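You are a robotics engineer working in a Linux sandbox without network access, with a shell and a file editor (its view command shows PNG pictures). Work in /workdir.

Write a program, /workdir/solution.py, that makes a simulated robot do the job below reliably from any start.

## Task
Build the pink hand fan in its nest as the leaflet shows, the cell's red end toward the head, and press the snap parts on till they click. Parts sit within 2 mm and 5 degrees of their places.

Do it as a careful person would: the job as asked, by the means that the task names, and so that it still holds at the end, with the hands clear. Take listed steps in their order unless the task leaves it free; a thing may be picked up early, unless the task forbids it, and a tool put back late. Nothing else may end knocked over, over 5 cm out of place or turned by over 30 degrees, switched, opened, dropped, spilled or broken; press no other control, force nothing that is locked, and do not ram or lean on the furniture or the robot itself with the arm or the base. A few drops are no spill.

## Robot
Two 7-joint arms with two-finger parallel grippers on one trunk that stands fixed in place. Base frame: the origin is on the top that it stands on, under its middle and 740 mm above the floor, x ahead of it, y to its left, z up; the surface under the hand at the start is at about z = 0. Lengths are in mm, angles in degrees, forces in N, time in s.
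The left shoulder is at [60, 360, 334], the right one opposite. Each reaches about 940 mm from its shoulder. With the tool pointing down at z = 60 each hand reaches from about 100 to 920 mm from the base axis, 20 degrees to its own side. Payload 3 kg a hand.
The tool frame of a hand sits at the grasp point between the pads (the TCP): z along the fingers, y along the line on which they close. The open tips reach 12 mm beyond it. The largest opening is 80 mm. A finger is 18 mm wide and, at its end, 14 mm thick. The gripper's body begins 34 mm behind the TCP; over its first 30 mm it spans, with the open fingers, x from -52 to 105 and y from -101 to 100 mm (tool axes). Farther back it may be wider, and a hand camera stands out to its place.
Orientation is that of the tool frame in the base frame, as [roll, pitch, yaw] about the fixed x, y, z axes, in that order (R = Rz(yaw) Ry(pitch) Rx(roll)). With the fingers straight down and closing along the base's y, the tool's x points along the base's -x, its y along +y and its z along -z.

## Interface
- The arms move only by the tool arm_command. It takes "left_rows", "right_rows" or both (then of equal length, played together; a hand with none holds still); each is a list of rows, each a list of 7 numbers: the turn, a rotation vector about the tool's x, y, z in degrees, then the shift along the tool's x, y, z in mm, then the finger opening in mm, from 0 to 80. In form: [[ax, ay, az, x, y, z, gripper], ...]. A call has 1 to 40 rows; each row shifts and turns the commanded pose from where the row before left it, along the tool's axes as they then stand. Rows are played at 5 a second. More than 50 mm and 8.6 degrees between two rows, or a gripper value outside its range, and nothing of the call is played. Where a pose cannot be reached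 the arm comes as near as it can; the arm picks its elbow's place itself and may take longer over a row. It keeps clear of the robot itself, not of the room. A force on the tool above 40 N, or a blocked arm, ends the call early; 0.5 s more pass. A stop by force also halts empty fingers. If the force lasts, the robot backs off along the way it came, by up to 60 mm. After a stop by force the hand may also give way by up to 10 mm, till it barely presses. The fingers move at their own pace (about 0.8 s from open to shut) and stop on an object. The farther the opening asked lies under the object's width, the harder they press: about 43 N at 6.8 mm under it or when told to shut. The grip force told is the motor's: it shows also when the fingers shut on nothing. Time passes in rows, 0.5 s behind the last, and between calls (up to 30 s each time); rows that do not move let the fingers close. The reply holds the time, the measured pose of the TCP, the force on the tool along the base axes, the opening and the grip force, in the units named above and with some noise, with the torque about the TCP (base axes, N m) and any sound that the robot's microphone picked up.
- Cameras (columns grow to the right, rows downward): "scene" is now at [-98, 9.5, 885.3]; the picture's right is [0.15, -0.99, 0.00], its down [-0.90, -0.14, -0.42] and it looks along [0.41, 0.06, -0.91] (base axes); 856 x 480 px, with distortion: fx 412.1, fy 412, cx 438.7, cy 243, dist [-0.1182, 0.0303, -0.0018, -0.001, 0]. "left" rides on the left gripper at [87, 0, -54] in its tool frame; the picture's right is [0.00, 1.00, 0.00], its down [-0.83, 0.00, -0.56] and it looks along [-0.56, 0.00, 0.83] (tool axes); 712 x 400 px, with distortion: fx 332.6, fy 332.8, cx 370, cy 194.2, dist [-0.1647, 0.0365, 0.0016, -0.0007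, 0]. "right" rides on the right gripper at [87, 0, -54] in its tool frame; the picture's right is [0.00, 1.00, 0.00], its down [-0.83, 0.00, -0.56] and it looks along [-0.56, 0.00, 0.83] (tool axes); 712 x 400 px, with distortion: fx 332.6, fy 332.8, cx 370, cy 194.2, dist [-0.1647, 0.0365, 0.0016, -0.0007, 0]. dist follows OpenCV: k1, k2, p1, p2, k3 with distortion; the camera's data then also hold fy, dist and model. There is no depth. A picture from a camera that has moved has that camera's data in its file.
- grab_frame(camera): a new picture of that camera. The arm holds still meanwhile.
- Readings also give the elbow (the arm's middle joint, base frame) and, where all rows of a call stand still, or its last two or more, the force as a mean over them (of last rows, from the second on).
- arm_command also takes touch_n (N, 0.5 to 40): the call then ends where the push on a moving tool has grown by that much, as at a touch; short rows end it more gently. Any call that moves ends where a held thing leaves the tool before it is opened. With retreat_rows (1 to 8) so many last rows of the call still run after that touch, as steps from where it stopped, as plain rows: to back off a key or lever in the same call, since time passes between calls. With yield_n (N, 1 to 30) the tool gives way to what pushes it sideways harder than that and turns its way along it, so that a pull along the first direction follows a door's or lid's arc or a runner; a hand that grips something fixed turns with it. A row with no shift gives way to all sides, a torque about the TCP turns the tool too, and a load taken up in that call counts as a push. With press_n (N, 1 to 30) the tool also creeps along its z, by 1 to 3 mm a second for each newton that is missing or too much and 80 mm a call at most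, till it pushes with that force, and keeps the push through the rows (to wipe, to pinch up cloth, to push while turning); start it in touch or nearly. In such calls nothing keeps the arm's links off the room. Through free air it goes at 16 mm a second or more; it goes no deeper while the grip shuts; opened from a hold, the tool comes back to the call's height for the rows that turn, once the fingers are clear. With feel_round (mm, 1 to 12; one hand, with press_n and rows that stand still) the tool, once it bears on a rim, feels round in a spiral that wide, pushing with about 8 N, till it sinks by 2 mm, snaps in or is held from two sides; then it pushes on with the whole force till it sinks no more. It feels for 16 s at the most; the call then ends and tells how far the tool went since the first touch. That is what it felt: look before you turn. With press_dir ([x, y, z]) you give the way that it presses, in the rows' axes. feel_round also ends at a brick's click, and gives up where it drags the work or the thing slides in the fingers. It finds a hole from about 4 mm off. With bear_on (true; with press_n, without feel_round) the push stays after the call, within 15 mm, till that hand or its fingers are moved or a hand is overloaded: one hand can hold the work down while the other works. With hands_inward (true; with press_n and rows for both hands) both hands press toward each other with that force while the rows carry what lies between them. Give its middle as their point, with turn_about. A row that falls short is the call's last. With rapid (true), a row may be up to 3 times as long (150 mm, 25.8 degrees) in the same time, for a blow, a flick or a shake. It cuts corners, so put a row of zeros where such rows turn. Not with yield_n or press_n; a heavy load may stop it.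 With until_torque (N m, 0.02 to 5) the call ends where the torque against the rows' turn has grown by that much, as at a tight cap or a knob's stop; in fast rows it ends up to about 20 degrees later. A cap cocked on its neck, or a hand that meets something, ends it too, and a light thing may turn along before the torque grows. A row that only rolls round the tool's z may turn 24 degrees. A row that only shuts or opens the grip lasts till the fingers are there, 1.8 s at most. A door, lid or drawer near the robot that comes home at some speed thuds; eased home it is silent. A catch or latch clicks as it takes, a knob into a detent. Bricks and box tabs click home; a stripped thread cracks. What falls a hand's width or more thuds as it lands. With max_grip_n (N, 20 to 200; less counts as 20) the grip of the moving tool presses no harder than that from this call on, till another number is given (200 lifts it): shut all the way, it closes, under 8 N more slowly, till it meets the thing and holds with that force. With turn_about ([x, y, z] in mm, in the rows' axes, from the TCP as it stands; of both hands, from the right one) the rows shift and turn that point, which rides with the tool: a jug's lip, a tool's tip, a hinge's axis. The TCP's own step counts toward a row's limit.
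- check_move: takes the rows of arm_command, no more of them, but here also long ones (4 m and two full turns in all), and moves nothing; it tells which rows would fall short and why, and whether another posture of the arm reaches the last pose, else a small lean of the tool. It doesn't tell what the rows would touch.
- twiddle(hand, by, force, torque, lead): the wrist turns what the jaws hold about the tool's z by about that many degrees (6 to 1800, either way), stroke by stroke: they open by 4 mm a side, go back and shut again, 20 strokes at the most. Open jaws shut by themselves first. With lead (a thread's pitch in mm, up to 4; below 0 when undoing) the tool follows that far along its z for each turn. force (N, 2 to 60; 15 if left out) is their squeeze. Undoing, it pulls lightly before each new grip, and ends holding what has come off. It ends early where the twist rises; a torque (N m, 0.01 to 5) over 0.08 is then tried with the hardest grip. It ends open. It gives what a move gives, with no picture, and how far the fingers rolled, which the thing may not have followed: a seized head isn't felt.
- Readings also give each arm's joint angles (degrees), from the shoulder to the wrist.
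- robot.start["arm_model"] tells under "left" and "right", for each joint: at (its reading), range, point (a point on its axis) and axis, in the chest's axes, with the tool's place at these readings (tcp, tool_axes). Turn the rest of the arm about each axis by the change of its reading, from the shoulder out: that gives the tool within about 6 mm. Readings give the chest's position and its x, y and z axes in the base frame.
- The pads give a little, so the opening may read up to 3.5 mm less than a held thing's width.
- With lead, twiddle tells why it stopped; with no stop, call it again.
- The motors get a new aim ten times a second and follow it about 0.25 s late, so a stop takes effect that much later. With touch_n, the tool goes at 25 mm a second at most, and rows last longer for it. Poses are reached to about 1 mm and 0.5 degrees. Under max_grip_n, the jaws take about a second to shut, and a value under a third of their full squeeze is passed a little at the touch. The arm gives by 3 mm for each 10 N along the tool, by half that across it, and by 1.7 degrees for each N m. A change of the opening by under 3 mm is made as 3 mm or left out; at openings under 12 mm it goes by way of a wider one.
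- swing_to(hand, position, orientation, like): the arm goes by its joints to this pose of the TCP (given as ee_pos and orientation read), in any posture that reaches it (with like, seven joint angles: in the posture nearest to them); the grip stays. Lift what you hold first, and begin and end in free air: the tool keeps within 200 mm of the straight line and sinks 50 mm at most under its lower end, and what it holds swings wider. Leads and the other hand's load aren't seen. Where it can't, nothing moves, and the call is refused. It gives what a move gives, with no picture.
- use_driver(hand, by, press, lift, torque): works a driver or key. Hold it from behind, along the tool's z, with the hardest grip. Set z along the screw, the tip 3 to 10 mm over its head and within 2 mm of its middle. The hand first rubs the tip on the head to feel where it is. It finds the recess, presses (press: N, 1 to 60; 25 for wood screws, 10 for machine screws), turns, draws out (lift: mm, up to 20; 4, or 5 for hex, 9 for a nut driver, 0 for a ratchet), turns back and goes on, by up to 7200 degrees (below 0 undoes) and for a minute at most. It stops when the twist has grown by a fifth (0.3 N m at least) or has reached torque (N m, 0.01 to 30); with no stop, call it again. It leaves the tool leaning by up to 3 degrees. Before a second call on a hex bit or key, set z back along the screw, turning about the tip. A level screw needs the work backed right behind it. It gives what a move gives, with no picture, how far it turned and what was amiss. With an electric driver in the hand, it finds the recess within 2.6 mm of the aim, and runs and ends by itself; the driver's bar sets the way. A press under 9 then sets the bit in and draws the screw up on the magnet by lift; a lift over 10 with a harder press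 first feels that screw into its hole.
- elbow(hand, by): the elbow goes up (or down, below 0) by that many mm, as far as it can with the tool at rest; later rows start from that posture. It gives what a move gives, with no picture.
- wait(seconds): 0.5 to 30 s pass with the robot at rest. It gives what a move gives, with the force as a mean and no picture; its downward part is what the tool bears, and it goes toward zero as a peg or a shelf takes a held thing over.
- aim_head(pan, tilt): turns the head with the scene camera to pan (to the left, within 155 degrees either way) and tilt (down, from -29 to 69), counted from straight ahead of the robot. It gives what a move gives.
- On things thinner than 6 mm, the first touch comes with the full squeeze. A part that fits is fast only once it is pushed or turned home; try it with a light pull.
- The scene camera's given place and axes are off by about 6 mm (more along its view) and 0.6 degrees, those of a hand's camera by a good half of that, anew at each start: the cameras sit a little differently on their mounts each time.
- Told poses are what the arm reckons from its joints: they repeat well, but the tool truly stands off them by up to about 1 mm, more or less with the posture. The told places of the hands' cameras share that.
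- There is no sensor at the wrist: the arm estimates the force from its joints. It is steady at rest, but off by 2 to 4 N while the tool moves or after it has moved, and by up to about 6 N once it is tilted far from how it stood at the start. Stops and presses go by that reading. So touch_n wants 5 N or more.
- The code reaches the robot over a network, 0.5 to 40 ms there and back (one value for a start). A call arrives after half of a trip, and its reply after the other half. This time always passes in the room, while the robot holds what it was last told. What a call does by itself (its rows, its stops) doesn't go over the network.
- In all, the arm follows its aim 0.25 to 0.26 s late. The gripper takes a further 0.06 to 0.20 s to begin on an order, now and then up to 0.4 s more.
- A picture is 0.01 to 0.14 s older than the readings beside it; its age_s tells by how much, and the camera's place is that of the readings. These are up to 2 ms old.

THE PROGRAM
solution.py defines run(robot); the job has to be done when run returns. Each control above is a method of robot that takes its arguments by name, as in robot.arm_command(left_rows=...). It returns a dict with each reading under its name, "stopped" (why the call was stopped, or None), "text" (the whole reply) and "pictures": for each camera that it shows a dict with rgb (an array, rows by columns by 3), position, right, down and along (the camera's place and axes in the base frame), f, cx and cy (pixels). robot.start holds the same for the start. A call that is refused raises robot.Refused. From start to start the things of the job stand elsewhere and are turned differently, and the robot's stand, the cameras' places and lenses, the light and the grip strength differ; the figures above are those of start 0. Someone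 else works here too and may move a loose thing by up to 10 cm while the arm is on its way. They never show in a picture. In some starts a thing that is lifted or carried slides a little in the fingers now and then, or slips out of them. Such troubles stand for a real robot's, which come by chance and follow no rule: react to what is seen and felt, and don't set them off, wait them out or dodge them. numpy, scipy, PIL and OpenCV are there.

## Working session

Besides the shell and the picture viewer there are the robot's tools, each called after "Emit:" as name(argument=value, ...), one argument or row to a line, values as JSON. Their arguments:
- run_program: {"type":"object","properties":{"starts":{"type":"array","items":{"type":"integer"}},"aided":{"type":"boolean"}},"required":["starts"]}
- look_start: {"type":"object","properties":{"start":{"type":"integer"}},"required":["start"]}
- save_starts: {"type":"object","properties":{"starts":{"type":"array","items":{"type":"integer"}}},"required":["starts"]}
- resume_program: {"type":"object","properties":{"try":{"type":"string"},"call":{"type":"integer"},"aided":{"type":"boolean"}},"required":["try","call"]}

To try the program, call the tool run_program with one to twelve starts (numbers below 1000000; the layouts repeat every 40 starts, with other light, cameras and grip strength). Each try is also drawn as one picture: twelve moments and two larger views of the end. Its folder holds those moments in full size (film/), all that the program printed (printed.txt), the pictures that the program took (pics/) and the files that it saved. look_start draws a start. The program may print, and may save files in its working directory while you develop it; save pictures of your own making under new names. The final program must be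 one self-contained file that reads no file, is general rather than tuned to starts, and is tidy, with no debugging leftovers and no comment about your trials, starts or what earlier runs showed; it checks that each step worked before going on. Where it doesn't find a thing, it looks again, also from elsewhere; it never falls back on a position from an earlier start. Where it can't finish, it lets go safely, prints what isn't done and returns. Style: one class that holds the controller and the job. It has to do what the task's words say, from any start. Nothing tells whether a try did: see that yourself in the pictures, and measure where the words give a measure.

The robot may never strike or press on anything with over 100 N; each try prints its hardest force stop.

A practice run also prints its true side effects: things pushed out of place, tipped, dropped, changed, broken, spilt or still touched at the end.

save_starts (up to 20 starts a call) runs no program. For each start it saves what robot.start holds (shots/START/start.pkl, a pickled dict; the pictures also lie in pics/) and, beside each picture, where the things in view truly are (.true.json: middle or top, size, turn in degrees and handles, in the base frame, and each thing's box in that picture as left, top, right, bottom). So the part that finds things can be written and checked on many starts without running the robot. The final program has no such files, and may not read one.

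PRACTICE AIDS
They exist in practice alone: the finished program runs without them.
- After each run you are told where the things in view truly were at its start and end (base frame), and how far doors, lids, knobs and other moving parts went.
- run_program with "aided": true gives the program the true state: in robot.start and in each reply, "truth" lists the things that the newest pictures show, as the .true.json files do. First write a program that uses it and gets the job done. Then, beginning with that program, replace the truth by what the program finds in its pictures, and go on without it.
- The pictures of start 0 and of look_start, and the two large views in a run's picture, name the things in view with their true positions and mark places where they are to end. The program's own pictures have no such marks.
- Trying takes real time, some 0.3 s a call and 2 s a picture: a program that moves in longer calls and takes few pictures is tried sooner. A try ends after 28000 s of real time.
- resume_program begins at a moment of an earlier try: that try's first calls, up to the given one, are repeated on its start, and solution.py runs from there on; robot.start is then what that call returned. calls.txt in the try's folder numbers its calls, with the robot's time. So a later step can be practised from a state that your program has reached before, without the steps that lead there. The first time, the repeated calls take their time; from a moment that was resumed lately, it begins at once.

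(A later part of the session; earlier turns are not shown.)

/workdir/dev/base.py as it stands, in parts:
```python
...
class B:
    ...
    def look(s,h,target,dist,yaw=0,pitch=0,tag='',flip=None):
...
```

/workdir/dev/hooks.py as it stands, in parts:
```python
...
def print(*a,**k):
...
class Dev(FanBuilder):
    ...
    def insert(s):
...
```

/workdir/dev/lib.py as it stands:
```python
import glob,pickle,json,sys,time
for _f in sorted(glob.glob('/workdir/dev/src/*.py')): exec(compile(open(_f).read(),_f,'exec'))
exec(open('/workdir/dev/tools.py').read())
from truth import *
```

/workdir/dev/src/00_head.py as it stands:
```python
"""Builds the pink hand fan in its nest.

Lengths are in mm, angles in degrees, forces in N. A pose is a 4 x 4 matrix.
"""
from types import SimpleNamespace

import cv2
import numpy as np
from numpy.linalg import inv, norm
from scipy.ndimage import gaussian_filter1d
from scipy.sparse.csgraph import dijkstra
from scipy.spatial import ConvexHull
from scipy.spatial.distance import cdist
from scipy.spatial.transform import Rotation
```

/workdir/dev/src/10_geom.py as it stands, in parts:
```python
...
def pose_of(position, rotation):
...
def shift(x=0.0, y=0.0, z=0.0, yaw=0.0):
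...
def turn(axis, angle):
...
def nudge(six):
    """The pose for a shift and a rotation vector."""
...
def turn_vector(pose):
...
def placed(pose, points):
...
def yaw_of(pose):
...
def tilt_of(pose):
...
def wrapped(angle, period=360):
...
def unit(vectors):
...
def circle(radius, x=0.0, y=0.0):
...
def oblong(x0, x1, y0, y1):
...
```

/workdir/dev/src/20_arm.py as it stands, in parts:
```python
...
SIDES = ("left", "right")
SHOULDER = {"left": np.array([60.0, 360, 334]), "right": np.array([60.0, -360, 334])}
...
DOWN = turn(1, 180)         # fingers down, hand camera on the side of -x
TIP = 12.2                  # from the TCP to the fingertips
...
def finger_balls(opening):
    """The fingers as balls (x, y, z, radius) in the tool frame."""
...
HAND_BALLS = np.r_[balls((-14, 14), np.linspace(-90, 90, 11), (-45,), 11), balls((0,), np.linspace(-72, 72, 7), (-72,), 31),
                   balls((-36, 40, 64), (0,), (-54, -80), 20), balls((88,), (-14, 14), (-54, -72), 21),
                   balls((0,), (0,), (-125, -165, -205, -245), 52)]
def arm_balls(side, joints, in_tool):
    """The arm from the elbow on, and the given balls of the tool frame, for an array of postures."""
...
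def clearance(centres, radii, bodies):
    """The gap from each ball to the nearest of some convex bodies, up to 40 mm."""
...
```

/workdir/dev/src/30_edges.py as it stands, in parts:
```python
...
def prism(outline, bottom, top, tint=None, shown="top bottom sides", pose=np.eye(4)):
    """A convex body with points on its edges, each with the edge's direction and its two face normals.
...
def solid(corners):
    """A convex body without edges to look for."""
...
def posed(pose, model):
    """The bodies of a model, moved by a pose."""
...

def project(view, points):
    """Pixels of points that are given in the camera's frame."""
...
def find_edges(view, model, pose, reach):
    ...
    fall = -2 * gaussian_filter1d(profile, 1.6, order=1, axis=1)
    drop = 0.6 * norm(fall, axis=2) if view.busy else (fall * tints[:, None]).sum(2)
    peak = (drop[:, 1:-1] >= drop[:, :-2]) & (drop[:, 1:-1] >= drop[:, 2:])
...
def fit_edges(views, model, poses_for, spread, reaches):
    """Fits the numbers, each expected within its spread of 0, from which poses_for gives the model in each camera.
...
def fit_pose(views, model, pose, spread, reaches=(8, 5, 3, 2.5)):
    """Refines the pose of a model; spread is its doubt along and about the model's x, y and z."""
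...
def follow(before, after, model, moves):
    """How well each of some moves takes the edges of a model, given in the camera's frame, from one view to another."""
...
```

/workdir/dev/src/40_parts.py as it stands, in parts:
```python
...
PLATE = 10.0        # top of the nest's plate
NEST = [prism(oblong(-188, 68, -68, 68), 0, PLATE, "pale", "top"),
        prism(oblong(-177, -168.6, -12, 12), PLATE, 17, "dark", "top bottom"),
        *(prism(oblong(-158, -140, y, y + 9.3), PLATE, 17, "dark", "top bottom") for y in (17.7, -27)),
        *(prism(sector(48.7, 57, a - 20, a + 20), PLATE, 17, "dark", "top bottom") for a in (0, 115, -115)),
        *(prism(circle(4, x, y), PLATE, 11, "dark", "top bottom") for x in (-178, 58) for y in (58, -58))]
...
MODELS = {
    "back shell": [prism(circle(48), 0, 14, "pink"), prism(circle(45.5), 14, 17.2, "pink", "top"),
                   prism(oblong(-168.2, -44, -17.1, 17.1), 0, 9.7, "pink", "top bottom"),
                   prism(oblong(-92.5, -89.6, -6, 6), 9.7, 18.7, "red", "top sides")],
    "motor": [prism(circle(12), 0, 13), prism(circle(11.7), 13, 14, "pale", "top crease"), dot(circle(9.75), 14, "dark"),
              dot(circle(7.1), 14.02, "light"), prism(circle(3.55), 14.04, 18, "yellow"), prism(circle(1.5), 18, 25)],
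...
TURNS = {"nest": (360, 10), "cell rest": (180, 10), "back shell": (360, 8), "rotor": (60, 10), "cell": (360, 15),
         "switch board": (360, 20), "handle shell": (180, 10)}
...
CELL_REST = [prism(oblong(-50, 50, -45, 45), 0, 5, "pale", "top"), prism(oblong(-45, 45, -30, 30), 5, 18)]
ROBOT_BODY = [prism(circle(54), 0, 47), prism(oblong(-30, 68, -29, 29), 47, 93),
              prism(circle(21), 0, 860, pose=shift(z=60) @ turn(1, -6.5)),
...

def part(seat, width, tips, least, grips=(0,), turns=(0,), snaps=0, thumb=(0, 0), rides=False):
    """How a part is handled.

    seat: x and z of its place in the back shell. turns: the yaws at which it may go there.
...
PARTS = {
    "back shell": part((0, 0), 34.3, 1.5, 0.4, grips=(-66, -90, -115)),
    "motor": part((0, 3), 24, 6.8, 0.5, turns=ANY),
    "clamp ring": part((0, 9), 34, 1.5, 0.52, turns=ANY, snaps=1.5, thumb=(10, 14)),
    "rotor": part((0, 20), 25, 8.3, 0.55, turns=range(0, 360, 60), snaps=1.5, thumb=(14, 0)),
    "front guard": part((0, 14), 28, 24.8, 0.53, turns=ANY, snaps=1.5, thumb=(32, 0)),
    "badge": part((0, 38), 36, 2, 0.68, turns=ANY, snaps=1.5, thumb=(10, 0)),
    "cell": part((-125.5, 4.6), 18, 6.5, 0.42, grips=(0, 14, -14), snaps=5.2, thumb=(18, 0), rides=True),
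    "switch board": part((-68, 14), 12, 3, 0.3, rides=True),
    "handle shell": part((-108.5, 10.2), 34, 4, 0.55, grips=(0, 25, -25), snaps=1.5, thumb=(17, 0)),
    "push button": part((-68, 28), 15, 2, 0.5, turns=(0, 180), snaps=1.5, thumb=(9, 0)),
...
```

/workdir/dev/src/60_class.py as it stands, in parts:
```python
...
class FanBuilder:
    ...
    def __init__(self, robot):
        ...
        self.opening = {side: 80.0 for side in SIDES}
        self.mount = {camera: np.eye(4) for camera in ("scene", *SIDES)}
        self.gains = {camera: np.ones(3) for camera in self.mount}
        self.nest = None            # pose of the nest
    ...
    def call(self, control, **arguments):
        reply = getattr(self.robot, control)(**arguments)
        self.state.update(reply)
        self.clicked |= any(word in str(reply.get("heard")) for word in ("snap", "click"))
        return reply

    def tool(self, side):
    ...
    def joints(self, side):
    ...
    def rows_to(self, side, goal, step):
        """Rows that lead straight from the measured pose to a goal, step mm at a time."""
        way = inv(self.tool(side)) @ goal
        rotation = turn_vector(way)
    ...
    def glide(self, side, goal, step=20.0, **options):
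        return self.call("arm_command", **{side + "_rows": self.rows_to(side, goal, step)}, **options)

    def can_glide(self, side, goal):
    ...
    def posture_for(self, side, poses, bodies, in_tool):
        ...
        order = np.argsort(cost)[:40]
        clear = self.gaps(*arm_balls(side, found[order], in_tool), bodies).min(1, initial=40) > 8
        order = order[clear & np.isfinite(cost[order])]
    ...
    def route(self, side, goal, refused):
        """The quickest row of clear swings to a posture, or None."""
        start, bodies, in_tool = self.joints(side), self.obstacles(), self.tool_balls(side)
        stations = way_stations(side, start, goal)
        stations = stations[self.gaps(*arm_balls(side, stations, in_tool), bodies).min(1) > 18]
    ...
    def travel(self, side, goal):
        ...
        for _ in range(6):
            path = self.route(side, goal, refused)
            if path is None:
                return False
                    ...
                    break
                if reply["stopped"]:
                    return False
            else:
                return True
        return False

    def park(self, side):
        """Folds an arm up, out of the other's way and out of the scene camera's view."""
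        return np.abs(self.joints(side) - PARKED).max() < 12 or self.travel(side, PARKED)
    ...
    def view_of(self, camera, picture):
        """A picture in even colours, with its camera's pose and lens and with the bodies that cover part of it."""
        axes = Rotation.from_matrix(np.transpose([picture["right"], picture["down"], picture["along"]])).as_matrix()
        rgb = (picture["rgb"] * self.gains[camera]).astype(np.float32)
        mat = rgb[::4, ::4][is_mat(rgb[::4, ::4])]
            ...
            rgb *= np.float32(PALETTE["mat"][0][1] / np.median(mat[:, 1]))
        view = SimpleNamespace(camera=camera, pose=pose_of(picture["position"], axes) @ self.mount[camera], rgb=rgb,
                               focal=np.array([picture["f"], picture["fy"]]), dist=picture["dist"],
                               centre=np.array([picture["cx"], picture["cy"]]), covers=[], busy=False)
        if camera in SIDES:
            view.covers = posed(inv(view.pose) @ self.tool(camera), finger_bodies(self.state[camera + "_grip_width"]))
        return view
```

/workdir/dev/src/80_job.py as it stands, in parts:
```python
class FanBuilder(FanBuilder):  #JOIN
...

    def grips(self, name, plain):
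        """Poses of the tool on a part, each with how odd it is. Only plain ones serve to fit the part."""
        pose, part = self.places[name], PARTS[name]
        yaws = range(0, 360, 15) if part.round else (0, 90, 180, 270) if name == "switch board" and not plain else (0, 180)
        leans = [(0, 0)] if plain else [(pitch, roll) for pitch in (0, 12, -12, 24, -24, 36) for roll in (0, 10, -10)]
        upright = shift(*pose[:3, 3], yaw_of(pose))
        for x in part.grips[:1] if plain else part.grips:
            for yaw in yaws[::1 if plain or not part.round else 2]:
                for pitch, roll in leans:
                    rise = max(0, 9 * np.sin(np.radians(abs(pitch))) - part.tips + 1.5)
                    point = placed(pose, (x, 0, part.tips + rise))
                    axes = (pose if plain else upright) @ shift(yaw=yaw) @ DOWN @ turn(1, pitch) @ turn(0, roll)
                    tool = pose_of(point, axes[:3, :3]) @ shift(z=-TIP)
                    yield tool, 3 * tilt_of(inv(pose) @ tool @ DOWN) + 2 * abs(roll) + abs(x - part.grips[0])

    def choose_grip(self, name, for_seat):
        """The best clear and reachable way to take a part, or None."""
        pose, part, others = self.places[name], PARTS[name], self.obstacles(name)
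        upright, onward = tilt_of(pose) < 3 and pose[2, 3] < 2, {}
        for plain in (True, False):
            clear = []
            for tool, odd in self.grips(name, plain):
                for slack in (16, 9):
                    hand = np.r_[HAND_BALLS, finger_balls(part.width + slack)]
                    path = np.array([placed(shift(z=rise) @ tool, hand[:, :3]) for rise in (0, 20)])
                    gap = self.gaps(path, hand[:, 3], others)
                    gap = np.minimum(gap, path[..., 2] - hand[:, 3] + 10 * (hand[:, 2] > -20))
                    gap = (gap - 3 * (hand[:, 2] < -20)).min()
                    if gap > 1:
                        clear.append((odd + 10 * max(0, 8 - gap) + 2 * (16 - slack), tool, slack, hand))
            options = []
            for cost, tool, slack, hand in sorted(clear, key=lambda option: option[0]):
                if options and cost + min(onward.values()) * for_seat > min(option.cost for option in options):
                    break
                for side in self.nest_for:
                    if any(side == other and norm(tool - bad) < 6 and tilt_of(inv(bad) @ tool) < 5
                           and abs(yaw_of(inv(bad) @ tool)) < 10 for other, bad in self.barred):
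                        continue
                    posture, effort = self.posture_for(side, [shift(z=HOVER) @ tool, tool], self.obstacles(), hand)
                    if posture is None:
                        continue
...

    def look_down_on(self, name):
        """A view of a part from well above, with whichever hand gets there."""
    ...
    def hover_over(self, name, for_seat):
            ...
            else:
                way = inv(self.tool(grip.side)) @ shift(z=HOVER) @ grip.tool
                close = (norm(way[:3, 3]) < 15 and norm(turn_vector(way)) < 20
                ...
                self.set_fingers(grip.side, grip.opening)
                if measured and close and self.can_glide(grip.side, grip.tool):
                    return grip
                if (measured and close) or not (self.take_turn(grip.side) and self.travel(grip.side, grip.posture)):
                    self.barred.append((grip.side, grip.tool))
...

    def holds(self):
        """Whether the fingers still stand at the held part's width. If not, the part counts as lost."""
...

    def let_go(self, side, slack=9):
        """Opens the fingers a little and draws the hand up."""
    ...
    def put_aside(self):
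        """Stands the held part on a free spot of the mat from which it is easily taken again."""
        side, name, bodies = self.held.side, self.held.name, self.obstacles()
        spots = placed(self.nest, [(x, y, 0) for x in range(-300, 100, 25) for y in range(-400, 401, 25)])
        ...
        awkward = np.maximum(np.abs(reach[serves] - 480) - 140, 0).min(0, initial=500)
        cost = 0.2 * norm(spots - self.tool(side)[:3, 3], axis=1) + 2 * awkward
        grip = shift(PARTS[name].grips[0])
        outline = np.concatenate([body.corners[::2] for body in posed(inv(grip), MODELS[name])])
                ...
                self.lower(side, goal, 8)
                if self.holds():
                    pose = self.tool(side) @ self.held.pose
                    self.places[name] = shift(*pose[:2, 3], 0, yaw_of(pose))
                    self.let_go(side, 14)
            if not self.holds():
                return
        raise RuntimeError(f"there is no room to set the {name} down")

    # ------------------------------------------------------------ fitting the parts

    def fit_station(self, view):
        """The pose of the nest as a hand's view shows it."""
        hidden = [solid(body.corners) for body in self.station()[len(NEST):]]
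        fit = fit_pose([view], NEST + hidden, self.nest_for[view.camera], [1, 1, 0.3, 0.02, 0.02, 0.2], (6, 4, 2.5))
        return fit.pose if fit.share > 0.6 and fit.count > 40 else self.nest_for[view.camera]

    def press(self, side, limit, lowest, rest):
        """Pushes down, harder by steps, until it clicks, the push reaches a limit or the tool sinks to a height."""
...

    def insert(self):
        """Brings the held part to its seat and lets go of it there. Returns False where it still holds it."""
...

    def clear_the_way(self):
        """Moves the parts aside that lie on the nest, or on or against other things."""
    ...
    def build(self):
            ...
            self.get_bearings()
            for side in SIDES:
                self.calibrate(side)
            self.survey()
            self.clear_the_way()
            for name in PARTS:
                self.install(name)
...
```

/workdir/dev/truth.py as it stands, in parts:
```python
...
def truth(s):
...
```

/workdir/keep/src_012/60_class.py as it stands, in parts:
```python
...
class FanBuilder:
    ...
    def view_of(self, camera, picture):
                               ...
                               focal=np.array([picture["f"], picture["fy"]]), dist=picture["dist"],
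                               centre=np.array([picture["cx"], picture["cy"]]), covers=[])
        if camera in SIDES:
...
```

```bash
cd /workdir && cat > dev/t_fan.py <<'E'
import sys; sys.path.insert(0,'/workdir/dev')
from lib import *
ims=[]
for run in sys.argv[1:]:
    S=load_rigid(run)
    for v in S:
        k,_,name=v.tag.partition(' ')
        if k in('over',) and v.built and v.held:
            v.covers=v.covers+posed(inv(v.pose)@v.tool@v.held['pose'],MODELS[name])
            fan=[b for n in v.built for b in posed(v.fan@PARTS[n].seat,MODELS[n])]; hid=[solid(b.corners) for b in fan]
            f=fit_pose([v],NEST+hid,v.nest,[1.5,1.5,1,.02,.02,.3],(8,5,3,2.5))
            line=f'{run[-7:]:8s}{v.camera[0]} {name:14s} nest {six(inv(v.nest)@f.pose)[[0,1,2,5]]} {f.share:.2f} {f.count}'
            for model in ([solid(b.corners) for b in NEST]+fan[:4]+hid[4:], [solid(b.corners) for b in NEST]+fan):
                g=fit_pose([v],model,f.pose,[.8,.8,.02,.01,.01,.4],(4,2.5,2.5))
                line+=f' | {six(inv(f.pose)@g.pose)[[0,1,5]]} {g.share:.2f} {g.count}'
            T=v.truth.get('back shell'); print(line,T and (T['centre'][:2],T['yaw']))
            if run=='012': ims.append(overlay(v,[solid(b.corners) for b in NEST]+fan[:4]+hid[4:],g.pose,size=480))
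sheet(ims,3)
E
python dev/t_fan.py 012 013_start24 013_start22
```

```text
012     l motor          nest [-0.32  0.51  0.13  0.18] 0.85 131 | [ 0.15 -0.5  -0.03] 0.86 97 | [ 0.15 -0.5  -0.03] 0.86 97 ([354.0, 29.0], -90.0)
012     l clamp ring     nest [-0.07  0.43  0.18  0.12] 0.90 121 | [-0.34 -0.04  0.01] 0.91 106 | [-0.98 -0.2  -0.08] 0.80 221 ([353.0, 30.0], -90.0)
012     l rotor          nest [-0.4   0.54  0.13  0.27] 0.83 134 | [ 0.35 -1.16 -0.58] 0.83 89 | [ 0.36 -1.15 -0.58] 0.62 93 ([354.0, 29.0], -90.0)
012     l front guard    nest [0.01 0.1  0.59 0.08] 0.88 95 | [ 0.1  -0.26 -0.11] 0.87 48 | [ 0.01 -0.3  -0.13] 0.77 65 ([354.0, 30.0], -90.0)
012     r badge          nest [ 0.25 -0.52  0.02  0.03] 0.89 146 | [0.37 0.3  0.15] 1.00 34 | [0.18 0.32 0.18] 0.79 246 ([353.0, 30.0], -90.0)
012     r cell           nest [ 0.13 -0.24  0.35  0.04] 0.91 130 | [-0.05  0.41  0.16] 1.00 30 | [-0.05  0.41  0.16] 1.00 30 ([353.0, 30.0], -90.0)
012     l switch board   nest [-0.09  0.16  0.32  0.15] 0.88 155 | [ 0.5   0.24 -0.07] 0.97 67 | [-0.21  0.15 -0.1 ] 0.72 162 ([354.0, 30.0], -90.0)
012     r handle shell   nest [ 0.22 -0.22  0.2   0.04] 0.93 121 | [ 0.36 -0.16  0.1 ] 1.00 10 | [-0.56  0.69  0.26] 0.69 22 ([353.0, 30.0], -90.0)
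012     r push button    nest [ 0.27 -0.37  0.2  -0.07] 0.88 163 | [-0.31  0.12 -0.  ] 0.90 18 | [-0.71  0.3   0.01] 0.86 174 ([353.0, 30.0], -90.0)
start24 l motor          nest [-0.24  0.16  0.28 -0.07] 0.92 146 | [-0.78  0.14  0.17] 0.86 106 | [-0.78  0.14  0.17] 0.86 106 ([352.0, 130.0], -90.0)
start24 r clamp ring     nest [-0.01 -0.05  0.13 -0.  ] 0.96 145 | [ 0.41 -1.07 -0.33] 0.95 116 | [ 0.32 -1.09 -0.35] 0.94 265 ([354.0, 129.0], -90.0)
start24 r rotor          nest [ 0.02 -0.13 -0.14 -0.05] 0.88 154 | [0.45 1.05 0.33] 0.91 82 | [0.45 1.05 0.34] 0.62 99 ([354.0, 131.0], -90.0)
start24 l front guard    nest [ 0.01  0.14  0.6  -0.08] 0.97 95 | [0.07 0.95 0.33] 0.81 44 | [-0.12  0.93  0.27] 0.65 54 ([353.0, 131.0], -90.0)
start24 l badge          nest [-0.36 -0.02  0.55 -0.16] 0.86 127 | [-0.13  0.74  0.09] 0.97 30 | [-0.27  0.79  0.15] 0.83 250 ([353.0, 131.0], -90.0)
start24 r cell           nest [ 0.1   0.06  0.17 -0.03] 0.96 137 | [ 0.14 -0.35 -0.12] 1.00 31 | [ 0.14 -0.35 -0.12] 1.00 31 ([353.0, 130.0], -90.0)
start24 l switch board   nest [-0.21 -0.14  0.44 -0.17] 0.88 152 | [0.37 0.42 0.01] 0.94 63 | [-0.12  0.44 -0.02] 0.87 194 ([354.0, 130.0], -90.0)
start24 l handle shell   nest [ 0.63 -1.25  0.28 -0.12] 0.87 110 | [ 0.65  0.25 -0.06] 1.00 8 | [-0.27  0.43 -0.04] 0.93 26 ([353.0, 131.0], -90.0)
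start24 r handle shell   nest [0.2  0.02 0.24 0.02] 0.92 121 | [-0.34  0.2  -0.04] 0.90 9 | [-1.22 -0.3   0.01] 0.53 16 ([352.0, 130.0], -90.0)
start24 r handle shell   nest [ 0.12  0.07  0.24 -0.02] 0.94 123 | [ 0.31 -0.33  0.05] 0.90 9 | [-0.45 -0.53  0.17] 0.64 18 ([353.0, 129.0], -90.0)
start24 r push button    nest [-0.03 -0.02 -0.01 -0.  ] 0.88 161 | [ 0.35 -0.14  0.01] 1.00 19 | [-0.12 -0.14 -0.18] 0.83 177 ([353.0, 130.0], -90.0)
start22 r motor          nest [-0.26  0.22  0.25 -0.08] 0.95 161 | [-0.52  0.33  0.03] 0.93 113 | [-0.52  0.33  0.03] 0.93 113 ([353.0, 30.0], -90.0)
start22 l clamp ring     nest [-0.33 -0.54  0.31 -0.02] 0.96 125 | [0.44 0.64 0.08] 0.92 104 | [0.3  0.61 0.05] 0.90 245 ([354.0, 31.0], -90.0)
start22 l rotor          nest [-0.44 -0.53  0.07  0.06] 0.91 139 | [-0.05 -0.72 -0.22] 0.90 102 | [-0.06 -0.73 -0.22] 0.72 112 ([353.0, 29.0], -90.0)
```

View /workdir/pics/a.png

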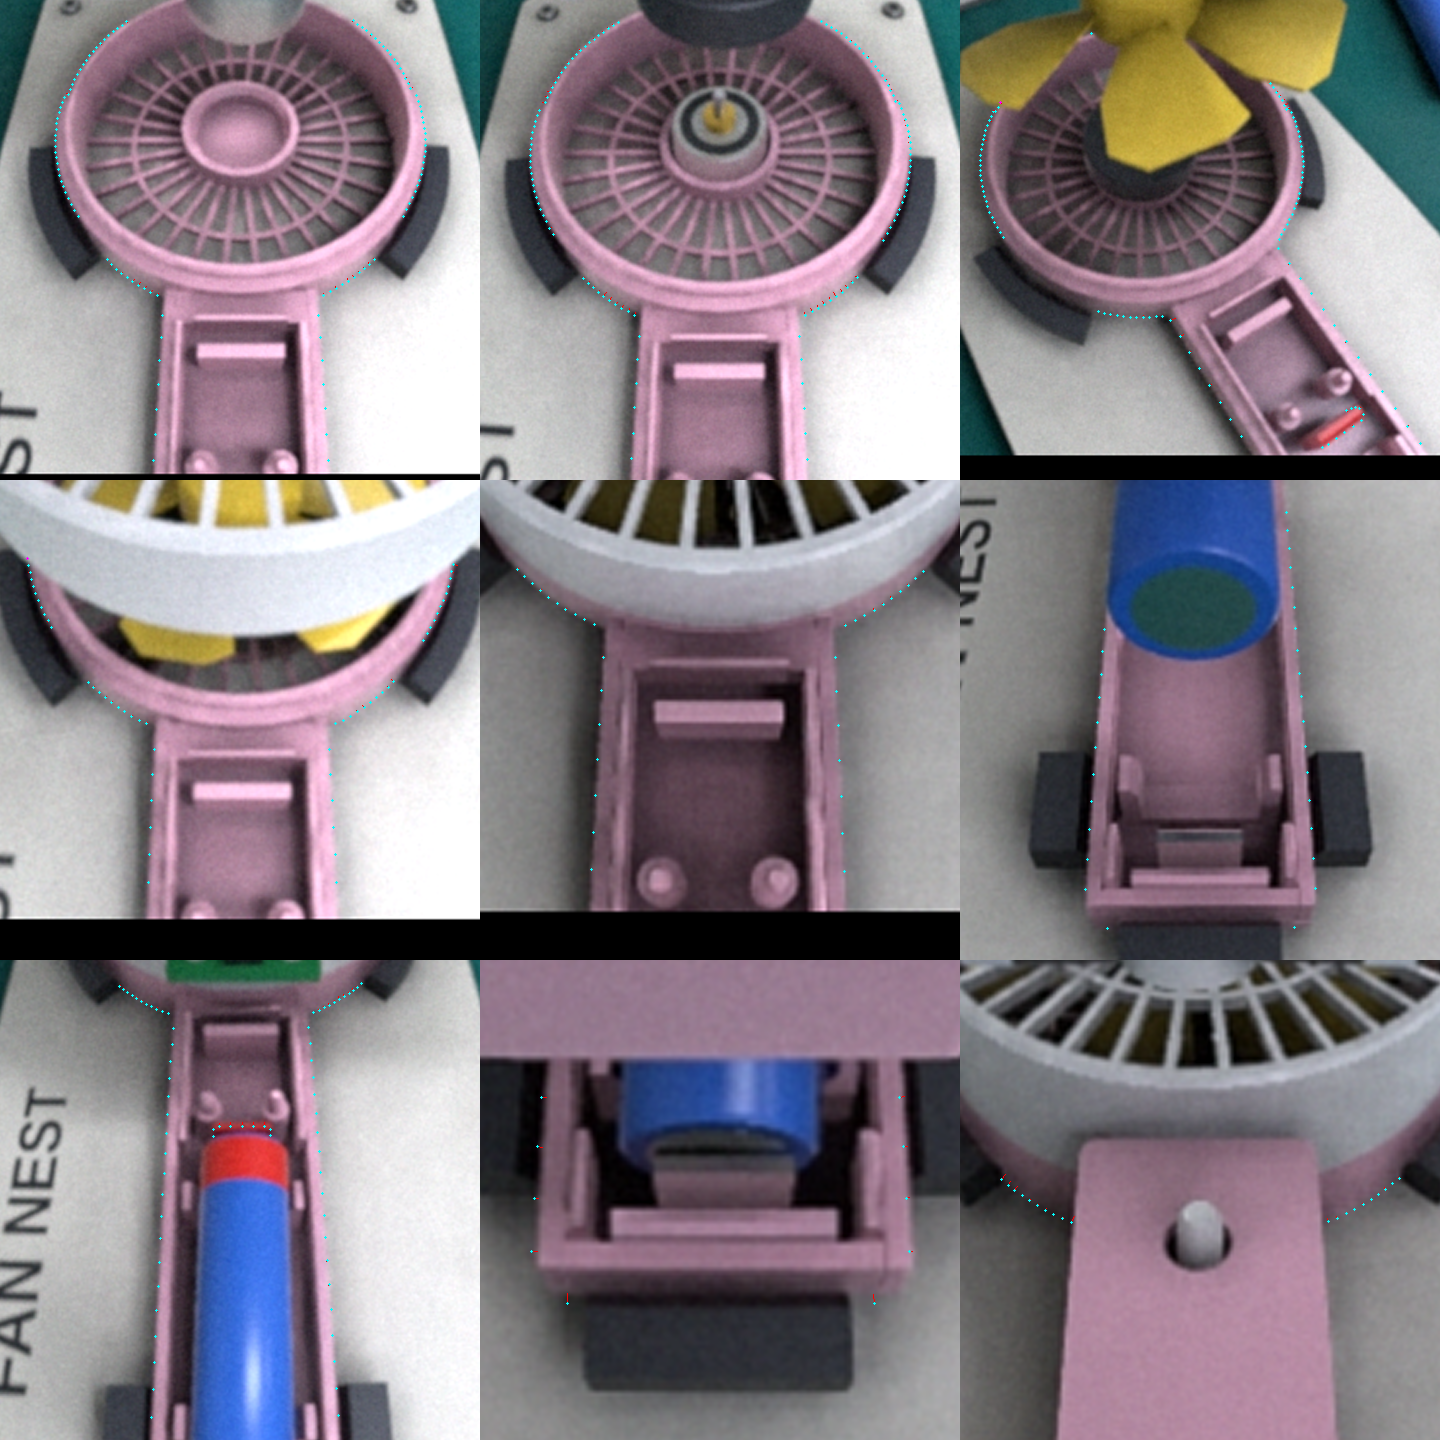

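```bash
cd /workdir && python - <<'E'
def sub(p,old,new,count=1):
    s=open(p).read(); assert old in s,(p,old[:60]); open(p,'w').write(s.replace(old,new,count))
def cut(p,a,b,new):
    s=open(p).read(); i=s.index(a); j=s.index(b,i) if b else len(s); open(p,'w').write(s[:i]+new+s[j:])
P='dev/src/40_parts.py'
cut(P,'ROBOT_BODY = ','\n\ndef part(','''

def level(outline, height):
    return np.c_[outline, np.full(len(outline), height)]


FOOT = np.r_[circle(72)[::6], [(4, 96), (4, -96), (-150, 72), (-150, -72)]]
ARM_BASE = [solid(np.r_[level(FOOT, 0), level(FOOT, 8), level(circle(58)[::5], 142), level(oblong(-140, 0, -55, 55), 100)]),
            solid(np.r_[level(circle(58)[::5], 142), level(oblong(-55, 55, -130, 130), 290),
                        level(oblong(-55, 55, -130, 130), 395)])]
ROBOT_BODY = [prism(circle(54), 0, 47), prism(oblong(-30, 68, -29, 29), 47, 93),
              prism(circle(21), 0, 860, pose=shift(z=60) @ turn(1, -6.5)),
              *(body for side in SIDES for body in posed(shift(*SHOULDER[side][:2]), ARM_BASE))]
# The controller lets no swing end with a hand inside these.
COLUMNS = {side: solid(np.r_[level(circle(98, *SHOULDER[side][:2])[::5], 0), level(circle(98, *SHOULDER[side][:2])[::5], 400)])
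           for side in SIDES}
''')
cut(P,'def part(','ANY =','''def part(seat, width, tips, least, grips=(0,), turns=(0,), snaps=0, thumb=(0, 0), rides=False, length=0, shy=0):
    """How a part is handled.

    seat: x and z of its place in the back shell. turns: the yaws at which it may go there.
    width: between the pads. tips: height of the fingertips on it. grips: where along its x it may be held.
    length: between the pads where it may also be held by its ends.
    snaps: how far it stands proud of its seat before it clicks in, if it does.
    thumb: height of its top and the opening of the fingers that press on it.
    shy: how far from the fan's head it keeps while it comes down past it.
    least: the lowest colour score worth a closer look. rides: whether it is apt to lie on other things.
    """
    return SimpleNamespace(seat=shift(seat[0], 0, seat[1]), width=width, tips=tips, least=least, grips=grips, turns=turns,
                           round=len(turns) > 1, snaps=snaps, thumb=thumb, rides=rides, length=length, shy=shy)


''')
sub(P,'thumb=(18, 0), rides=True)','thumb=(18, 0), rides=True, length=65)')
sub(P,'snaps=1.5, thumb=(17, 0))','snaps=1.5, thumb=(17, 0), shy=2.5)')

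P='dev/src/60_class.py'
sub(P,'''        self.mount = {camera: np.eye(4) for camera in ("scene", *SIDES)}
''','''        self.aim = {}               # where a hand is commanded to be, as far as that is known
        self.mount = {side: inv(self.tool(side)) @ told_pose(robot.start["pictures"][side]) for side in SIDES}
        self.mount["scene"] = np.eye(4)
''')
sub(P,'''        self.state.update(reply)
''','''        self.state.update(reply)
        if control not in ("wait", "grab_frame"):
            self.aim = {}
''')
sub(P,'''        """Rows that lead straight from the measured pose to a goal, step mm at a time."""
        way = inv(self.tool(side)) @ goal''','''        """Rows that lead straight to a goal, step mm at a time."""
        way = inv(self.aim.get(side, self.tool(side))) @ goal''')
sub(P,'''        return self.call("arm_command", **{side + "_rows": self.rows_to(side, goal, step)}, **options)
''','''        """Moves a hand in a straight line and tells whether it got there."""
        reply = self.call("arm_command", **{side + "_rows": self.rows_to(side, goal, step)}, **options)
        miss = inv(goal) @ self.tool(side)
        if not reply["stopped"] and norm(miss[:3, 3]) < 2:
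            self.aim[side] = goal @ nudge(0.35 * np.r_[miss[:3, 3], turn_vector(miss)])
        return not reply["stopped"] and norm(miss[:3, 3]) < 4
''')
sub(P,'''        clear = self.gaps(*arm_balls(side, found[order], in_tool), bodies).min(1, initial=40) > 8''','''        clear = self.gaps(*arm_balls(side, found[order], in_tool), [*bodies, *COLUMNS.values()]).min(1, initial=40) > 8''')
sub(P,'''self.joints(side), self.obstacles(), self.tool_balls(side)
        stations''','''self.joints(side), [*self.obstacles(), *COLUMNS.values()], self.tool_balls(side)
        stations''')
sub(P,'''            path = self.route(side, goal, refused)
''','''            hopeless = sum(np.array_equal(station, goal) for _, station in refused) > 2
            path = None if hopeless else self.route(side, goal, refused)
''')
sub(P,'''                if reply["stopped"]:
                    return False
''','''                if reply["stopped"]:
                    if "left the tool" not in reply["stopped"]:
                        return False
                    if self.held:
                        self.lose()
                        return False
                    break
''')
cut(P,'        axes = Rotation.from_matrix(np.transpose','        rgb = (picture','')
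sub(P,'''        view = SimpleNamespace(camera=camera, pose=pose_of(picture["position"], axes) @ self.mount[camera], rgb=rgb,
''','''        carrier = self.tool(camera) if camera in SIDES else told_pose(picture)
        view = SimpleNamespace(camera=camera, pose=carrier @ self.mount[camera], rgb=rgb,
''')
sub(P,'posed(inv(view.pose) @ self.tool(camera), finger_bodies','posed(inv(self.mount[camera]), finger_bodies')
sub(P,', covers=[], busy=False)',', covers=[])')
P='dev/src/30_edges.py'
sub(P,'drop = 0.6 * norm(fall, axis=2) if view.busy else (fall * tints[:, None]).sum(2)','drop = (fall * tints[:, None]).sum(2)')
sub(P,'def project(view','''def told_pose(picture):
    axes = np.transpose([picture["right"], picture["down"], picture["along"]])
    return pose_of(picture["position"], Rotation.from_matrix(axes).as_matrix())


def project(view''')

P='dev/src/80_job.py'
cut(P,'    def grips(','    def look_down_on','''    def grips(self, name, plain):
        """Poses of the tool on a part, each with the width held and how odd it is. Only plain ones serve to fit it."""
        pose, part = self.places[name], PARTS[name]
        if plain:
            for yaw in range(0, 360, 15 if part.round else 180):
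                yield pose @ shift(part.grips[0], 0, part.tips, yaw) @ DOWN @ shift(z=-TIP), part.width, 0
            return
        yaws = range(0, 360, 20 if part.round else 90 if name == "switch board" else 180)
        holds = [(x, yaw, part.width, part.tips) for x in part.grips for yaw in yaws]
        holds += [(0, yaw, part.length, tips) for yaw in (90, 270) for tips in (4, 10) if part.length]
        for x, yaw, width, tips in holds:
            for pitch, roll in product((0, 12, -12, 22, -22, 36, -36), (0, 10, -10)):
                axes = shift(yaw=yaw_of(pose) + yaw) @ DOWN @ turn(1, pitch) @ turn(0, roll)
                sine = np.sin(np.radians(pitch))
                point = placed(pose, (x, 0, max(tips - 1.5 * (name == "cell"), 9 * abs(sine) + 1.5)))
                tool = pose_of(point, axes[:3, :3]) @ shift(z=-TIP)
                odd = 3 * tilt_of(inv(pose) @ tool @ DOWN) + 2 * abs(roll) + abs(x - part.grips[0])
                yield tool, width, odd + 100 * (width != part.width)

    def choose_grip(self, name, for_seat):
        """The best clear and reachable way to take a part, or None."""
        pose, part, others = self.places[name], PARTS[name], self.obstacles(name)
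        upright, onward, options = tilt_of(pose) < 3 and pose[2, 3] < 2, {}, []
        nearest = min(SIDES, key=lambda side: norm(pose[:3, 3] - SHOULDER[side]))
        outward = unit((pose[:3, 3] - SHOULDER[nearest]) * (1, 1, 0))
        for plain in (True, False):
            clear = []
            for (tool, width, odd), slack in product(self.grips(name, plain), (15, 9)):
                hand = np.r_[HAND_BALLS, finger_balls(width + slack)]
                path = np.array([placed(shift(z=rise) @ tool, hand[:, :3]) for rise in (0, 20)])
                gap = self.gaps(path, hand[:, 3], others)
                gap = np.minimum(gap, path[..., 2] - hand[:, 3] + 10 * (hand[:, 2] > -20))
                gap = (gap - 3 * (hand[:, 2] < -20)).min()
                if gap > 1:
                    off = max(0, 10 - clearance(path[1], hand[:, 3], [COLUMNS[nearest]]).min())
                    clear.append((odd + 10 * max(0, 8 - gap) + 2 * (15 - slack) + 6 * off, tool, width, slack, off, hand))
            for cost, tool, width, slack, off, hand in sorted(clear, key=lambda option: option[0]):
                least = min(onward.values(), default=0) if plain else 400
                if options and cost + least * for_seat > min(option.cost for option in options):
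                    break
                hover = shift(*1.3 * off * outward[:2], HOVER) @ tool
                for side in self.nest_for:
                    if (off > 2 and side == nearest) or any(
                            side == other and norm(tool - bad) < 6 and tilt_of(inv(bad) @ tool) < 5
                            and abs(yaw_of(inv(bad) @ tool)) < 10 for other, bad in self.barred):
                        continue
                    posture, effort = self.posture_for(side, [hover, tool], self.obstacles(), hand)
                    if posture is None:
                        continue
                    part_pose = pose
                    if part.round and name not in TURNS:
                        part_pose = pose @ shift(yaw=yaw_of(inv(pose) @ tool @ DOWN))
                    way = side, plain, part.round or (inv(tool) @ pose)[0, 0] > 0
                    if way not in onward:
                        direct = for_seat and plain and upright
                        onward[way] = min(400, self.seat_plan(side, name, inv(tool) @ part_pose)[0]) if direct else 400
                    stretch = max(0, norm((tool[:3, 3] - SHOULDER[side])[:2]) - 620)
                    options.append(SimpleNamespace(
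                        side=side, tool=tool, hover=hover, part=part_pose, posture=posture, width=width,
                        opening=width + slack, direct=onward[way] < 400,
                        cost=cost + effort + 0.5 * stretch + onward[way] * for_seat))
            if options and min(option.cost for option in options) < 250 + 400 * for_seat:
                break
        return min(options, key=lambda option: option.cost, default=None)

''')
sub(P,'way = inv(self.tool(grip.side)) @ shift(z=HOVER) @ grip.tool','way = inv(self.tool(grip.side)) @ grip.hover')
sub(P,'''self.can_glide(grip.side, grip.tool):
                    return grip''','''self.can_glide(grip.side, grip.tool):
                    grip.view = view
                    return grip''')
cut(P,'    def holds(','    def let_go(','''    def lose(self):
        """Enters the part that has left the hand as lying below it."""
        pose = self.tool(self.held.side) @ self.held.pose
        self.places[self.held.name] = shift(*pose[:2, 3], 0, yaw_of(pose))
        self.held = None

    def holds(self):
        """Whether the fingers still stand at the held part's width."""
        if self.held and abs(self.state[self.held.side + "_grip_width"] - self.held.width + 1) > 4:
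            self.lose()
        return self.held is not None

    def take(self, name, grip):
        """Goes down on a part, grips and lifts it, and tells whether it is in the hand."""
        side = grip.side
        if all(self.glide(side, shift(z=rise) @ grip.tool, step, touch_n=8) for rise, step in ((32, 5), (6, 5))):
            self.glide(side, grip.tool, 2, touch_n=8)
        if norm(self.tool(side)[:3, 3] - grip.tool[:3, 3]) < 3:
            self.set_fingers(side, 0)
            in_hand = inv(self.tool(side)) @ grip.part
            in_hand[1, 3] -= placed(in_hand, placed(inv(grip.part) @ grip.tool, (0, 0, TIP)))[1]
            self.held = SimpleNamespace(side=side, name=name, pose=in_hand, width=grip.width)
        if self.holds():
            del self.places[name]
            if grip.direct:
                self.measure_grip(grip, self.snap(side))
        else:
            self.set_fingers(side, grip.opening)
            self.barred.append((side, grip.tool))
        for goal in (shift(z=32) @ grip.tool, grip.hover):
            self.glide(side, goal, 10)
        return self.holds()

    def measure_grip(self, grip, view):
        """Measures how a part sits in the fingers, from the views of it before and after they shut."""
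        name, tool = self.held.name, self.tool(grip.side)
        yaw = 1 if name in TURNS else 0.01
        pose = fit_pose([view], MODELS[name], tool @ self.held.pose, [2, 0.3, 0.02, 0.01, 0.01, yaw], (8, 5, 3)).pose
        before, after = inv(grip.view.pose) @ pose, inv(view.pose) @ pose
        aside = shift(0, placed(inv(pose), grip.part[:3, 3]) @ (inv(pose) @ tool)[:3, 1])
        closing = (inv(pose) @ tool)[:3, 1]

        def poses_for(numbers):
            moved = shift(*(aside[1, 3] + numbers[6]) * closing) @ nudge(numbers[:6])
            return [before @ moved @ shift(yaw=wrapped(yaw_of(grip.part) - yaw_of(pose)) + numbers[7]), after @ nudge(numbers[:6])]

        numbers, share, _ = fit_edges([grip.view, view], MODELS[name], poses_for, [1.5, 1.5, 0.8, 0.01, 0.01, yaw, 0.5, yaw],
                                      (5, 3, 2.5))
        if share > 0.55:
            self.held.pose = inv(tool) @ pose @ nudge(numbers[:6])
        self.held.view, self.held.gripped = view, self.held.pose

    def follow_slide(self, view):
        """Finds how the held part has slid between the pads since it was gripped; False if that can't be told."""
        held, camera = self.held, inv(self.mount[self.held.side])
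        model, best, scores = posed(camera @ held.gripped, MODELS[held.name]), np.zeros(3), []
        for reach, step in ((0, 1), ((9, 12, 0), 0.6), ((1.5, 1.5, 6), 0.75), ((0.5, 0.5, 1), 0.25)):
            tries = best + list(product(*(np.arange(-far, far + 0.01, step) for far in np.broadcast_to(reach, 3))))
            slides = [shift(x, 0, z + TIP - 4) @ turn(1, pitch) @ shift(z=4 - TIP) for x, z, pitch in tries]
            merit = follow(held.view, view, model, camera @ slides @ inv(camera)) - np.abs(tries) @ (0.012, 0.004, 0.01)
            best, slide = tries[merit.argmax()], slides[merit.argmax()]
            scores.append(merit.max())
        slid = scores[-1] > scores[0] + 0.07
        held.pose = slide @ held.gripped if slid else held.gripped
        return scores[-1] > 0.3 and not (slid and (abs(best[0]) > 4 or abs(best[2]) > 3))

    def lower(self, side, goal, overshoot, shy=np.eye(4)):
        """Lowers the hand toward a pose and a little beyond until it touches; returns how far above the pose it is."""
        self.glide(side, shy @ shift(z=35) @ goal)
        for pose, step in ((shy @ shift(z=21), 4), (shift(z=17), 2), (shift(z=11), 3), (shift(z=-overshoot), 1.5)):
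            if not self.glide(side, pose @ goal, step, touch_n=7):
                break
        return self.tool(side)[2, 3] - goal[2, 3]

''')
sub(P,'side, name, bodies = self.held.side, self.held.name, self.obstacles()','side, name, bodies = self.held.side, self.held.name, [*self.obstacles(), *COLUMNS.values()]')
sub(P,'''        cost = 0.2 * norm(spots - self.tool(side)[:3, 3], axis=1) + 2 * awkward
''','''        cramped = np.maximum(240 - cdist(spots[:, :2], [(0, 0), *(SHOULDER[arm][:2] for arm in SIDES)]).min(1), 0)
        cost = 0.2 * norm(spots - self.tool(side)[:3, 3], axis=1) + 2 * awkward + 2 * cramped
''')
sub(P,'''                if self.holds():
                    pose = self.tool(side) @ self.held.pose
                    self.places[name] = shift(*pose[:2, 3], 0, yaw_of(pose))
                    self.let_go(side, 14)
''','''                self.lose() if self.held else None
                self.let_go(side, 14)
''')
cut(P,'    def fit_station(','    def press(','''    def fit_fan(self, view):
        """The pose of the back shell, which has some play in the nest, or of its place there, as a hand's view shows it."""
        fan = [body for name in self.built for body in posed(PARTS[name].seat, MODELS[name])]
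        covers, nest = [solid(body.corners) for body in fan], self.nest_for[view.camera]
        fit = fit_pose([view], NEST + posed(self.fan, covers), nest, [1.2, 1.2, 0.6, 0.02, 0.02, 0.2], (8, 5, 3, 2.5))
        nest = fit.pose if fit.share > 0.6 and fit.count > 40 else nest
        if fan:
            shell = len(MODELS["back shell"])
            blocks = posed(shift(z=-PLATE), [solid(body.corners) for body in NEST])
            fit = fit_pose([view], blocks + fan[:shell] + covers[shell:], nest @ shift(z=PLATE),
                           [0.5, 0.8, 0.02, 0.01, 0.01, 0.4], (4, 2.5, 2.5))
            self.fan = inv(nest) @ fit.pose if fit.share > 0.6 else shift(z=PLATE)
        return nest @ self.fan

''')
cut(P,'    def insert(','    def clear_the_way','''    def seat(self, yaw, feel):
        """Measures the held part and its seat from above and lowers the one into the other.

        Returns the tool's pose for the seated part, or None with the hand raised again.
        """
        side, name, part = self.held.side, self.held.name, PARTS[self.held.name]
        above, view = self.tool(side), self.snap(side)
        if not self.holds() or not self.follow_slide(view):
            return None
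        view.covers = view.covers + posed(inv(self.mount[side]) @ self.held.pose, MODELS[name])
        fan = self.fit_fan(view)
        goal = fan @ part.seat @ shift(yaw=yaw) @ inv(self.held.pose)
        if not self.can_glide(side, goal):
            return None
        height = self.lower(side, goal, 3, shift(*-part.shy * fan[:3, 0]))
        if feel and part.snaps + 2 < height < part.snaps + 10 and self.holds():
            self.call("arm_command", **{side + "_rows": [[0] * 7] * 3}, press_n=8, feel_round=3)
            height = self.tool(side)[2, 3] - goal[2, 3]
        if height < part.snaps + 2 and self.holds():
            return goal
        self.glide(side, shift(z=20) @ self.tool(side), 5)
        self.glide(side, above, 10)
        return None

    def insert(self):
        """Brings the held part to its seat, presses it home and lets go of it. Tells whether that worked."""
        side, name, part = self.held.side, self.held.name, PARTS[self.held.name]
        _, posture, yaw = self.seat_plan(side, name, self.held.pose)
        if posture is None or not self.travel(side, posture):
            return False
        self.clicked, rest, goal = False, self.force(side)[2], None
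        for feel in (False, False, True):
            if goal is None and self.holds():
                goal = self.seat(yaw, feel)
        if goal is None:
            return False
        top = goal @ self.held.pose @ shift(z=part.thumb[0]) @ shift(yaw=yaw_of(inv(goal @ self.held.pose) @ goal @ DOWN))
        top = top @ DOWN @ shift(z=-TIP)
        self.press(side, 28 if part.snaps else 15, goal[2, 3] - 1.5, rest)
        self.let_go(side)
        if part.snaps and not self.clicked:
            self.set_fingers(side, part.thumb[1])
            self.lower(side, top, 1)
            self.press(side, 33, top[2, 3] - 3, rest)
            self.glide(side, shift(z=HOVER) @ goal, 12)
        self.built.append(name)
        return True

''')
sub(P,'''        for side in SIDES:
            self.park(side)


def run''','''        if self.holds():
            self.set_down()
        for side in SIDES:
            self.park(side)

    def set_down(self):
        """Lets go of the held part on a free spot or, failing that, on whatever lies below the hand."""
        try:
            self.put_aside()
        except (RuntimeError, self.robot.Refused):
            side = self.held.side
            self.glide(side, shift(z=-150) @ self.tool(side), 4, touch_n=7)
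            self.let_go(side)


def run''')
sub('dev/src/00_head.py','from types import','from itertools import product\nfrom types import')
E
grep -n "lose() if" -B6 -A6 dev/src/80_job.py
```

```text
217-                    posture, effort = self.posture_for(side, [shift(z=HOVER) @ goal, goal], bodies, self.tool_balls(side))
218-                    if posture is not None:
219-                        options.append((cost[i] + effort, posture, goal))
220-        for _, posture, goal in sorted(options, key=lambda option: option[0])[:8]:
221-            if self.travel(side, posture) and self.holds() and self.can_glide(side, goal):
222-                self.lower(side, goal, 8)
223:                self.lose() if self.held else None
224-                self.let_go(side, 14)
225-            if not self.holds():
226-                return
227-        raise RuntimeError(f"there is no room to set the {name} down")
228-
229-    # ------------------------------------------------------------ fitting the parts
```

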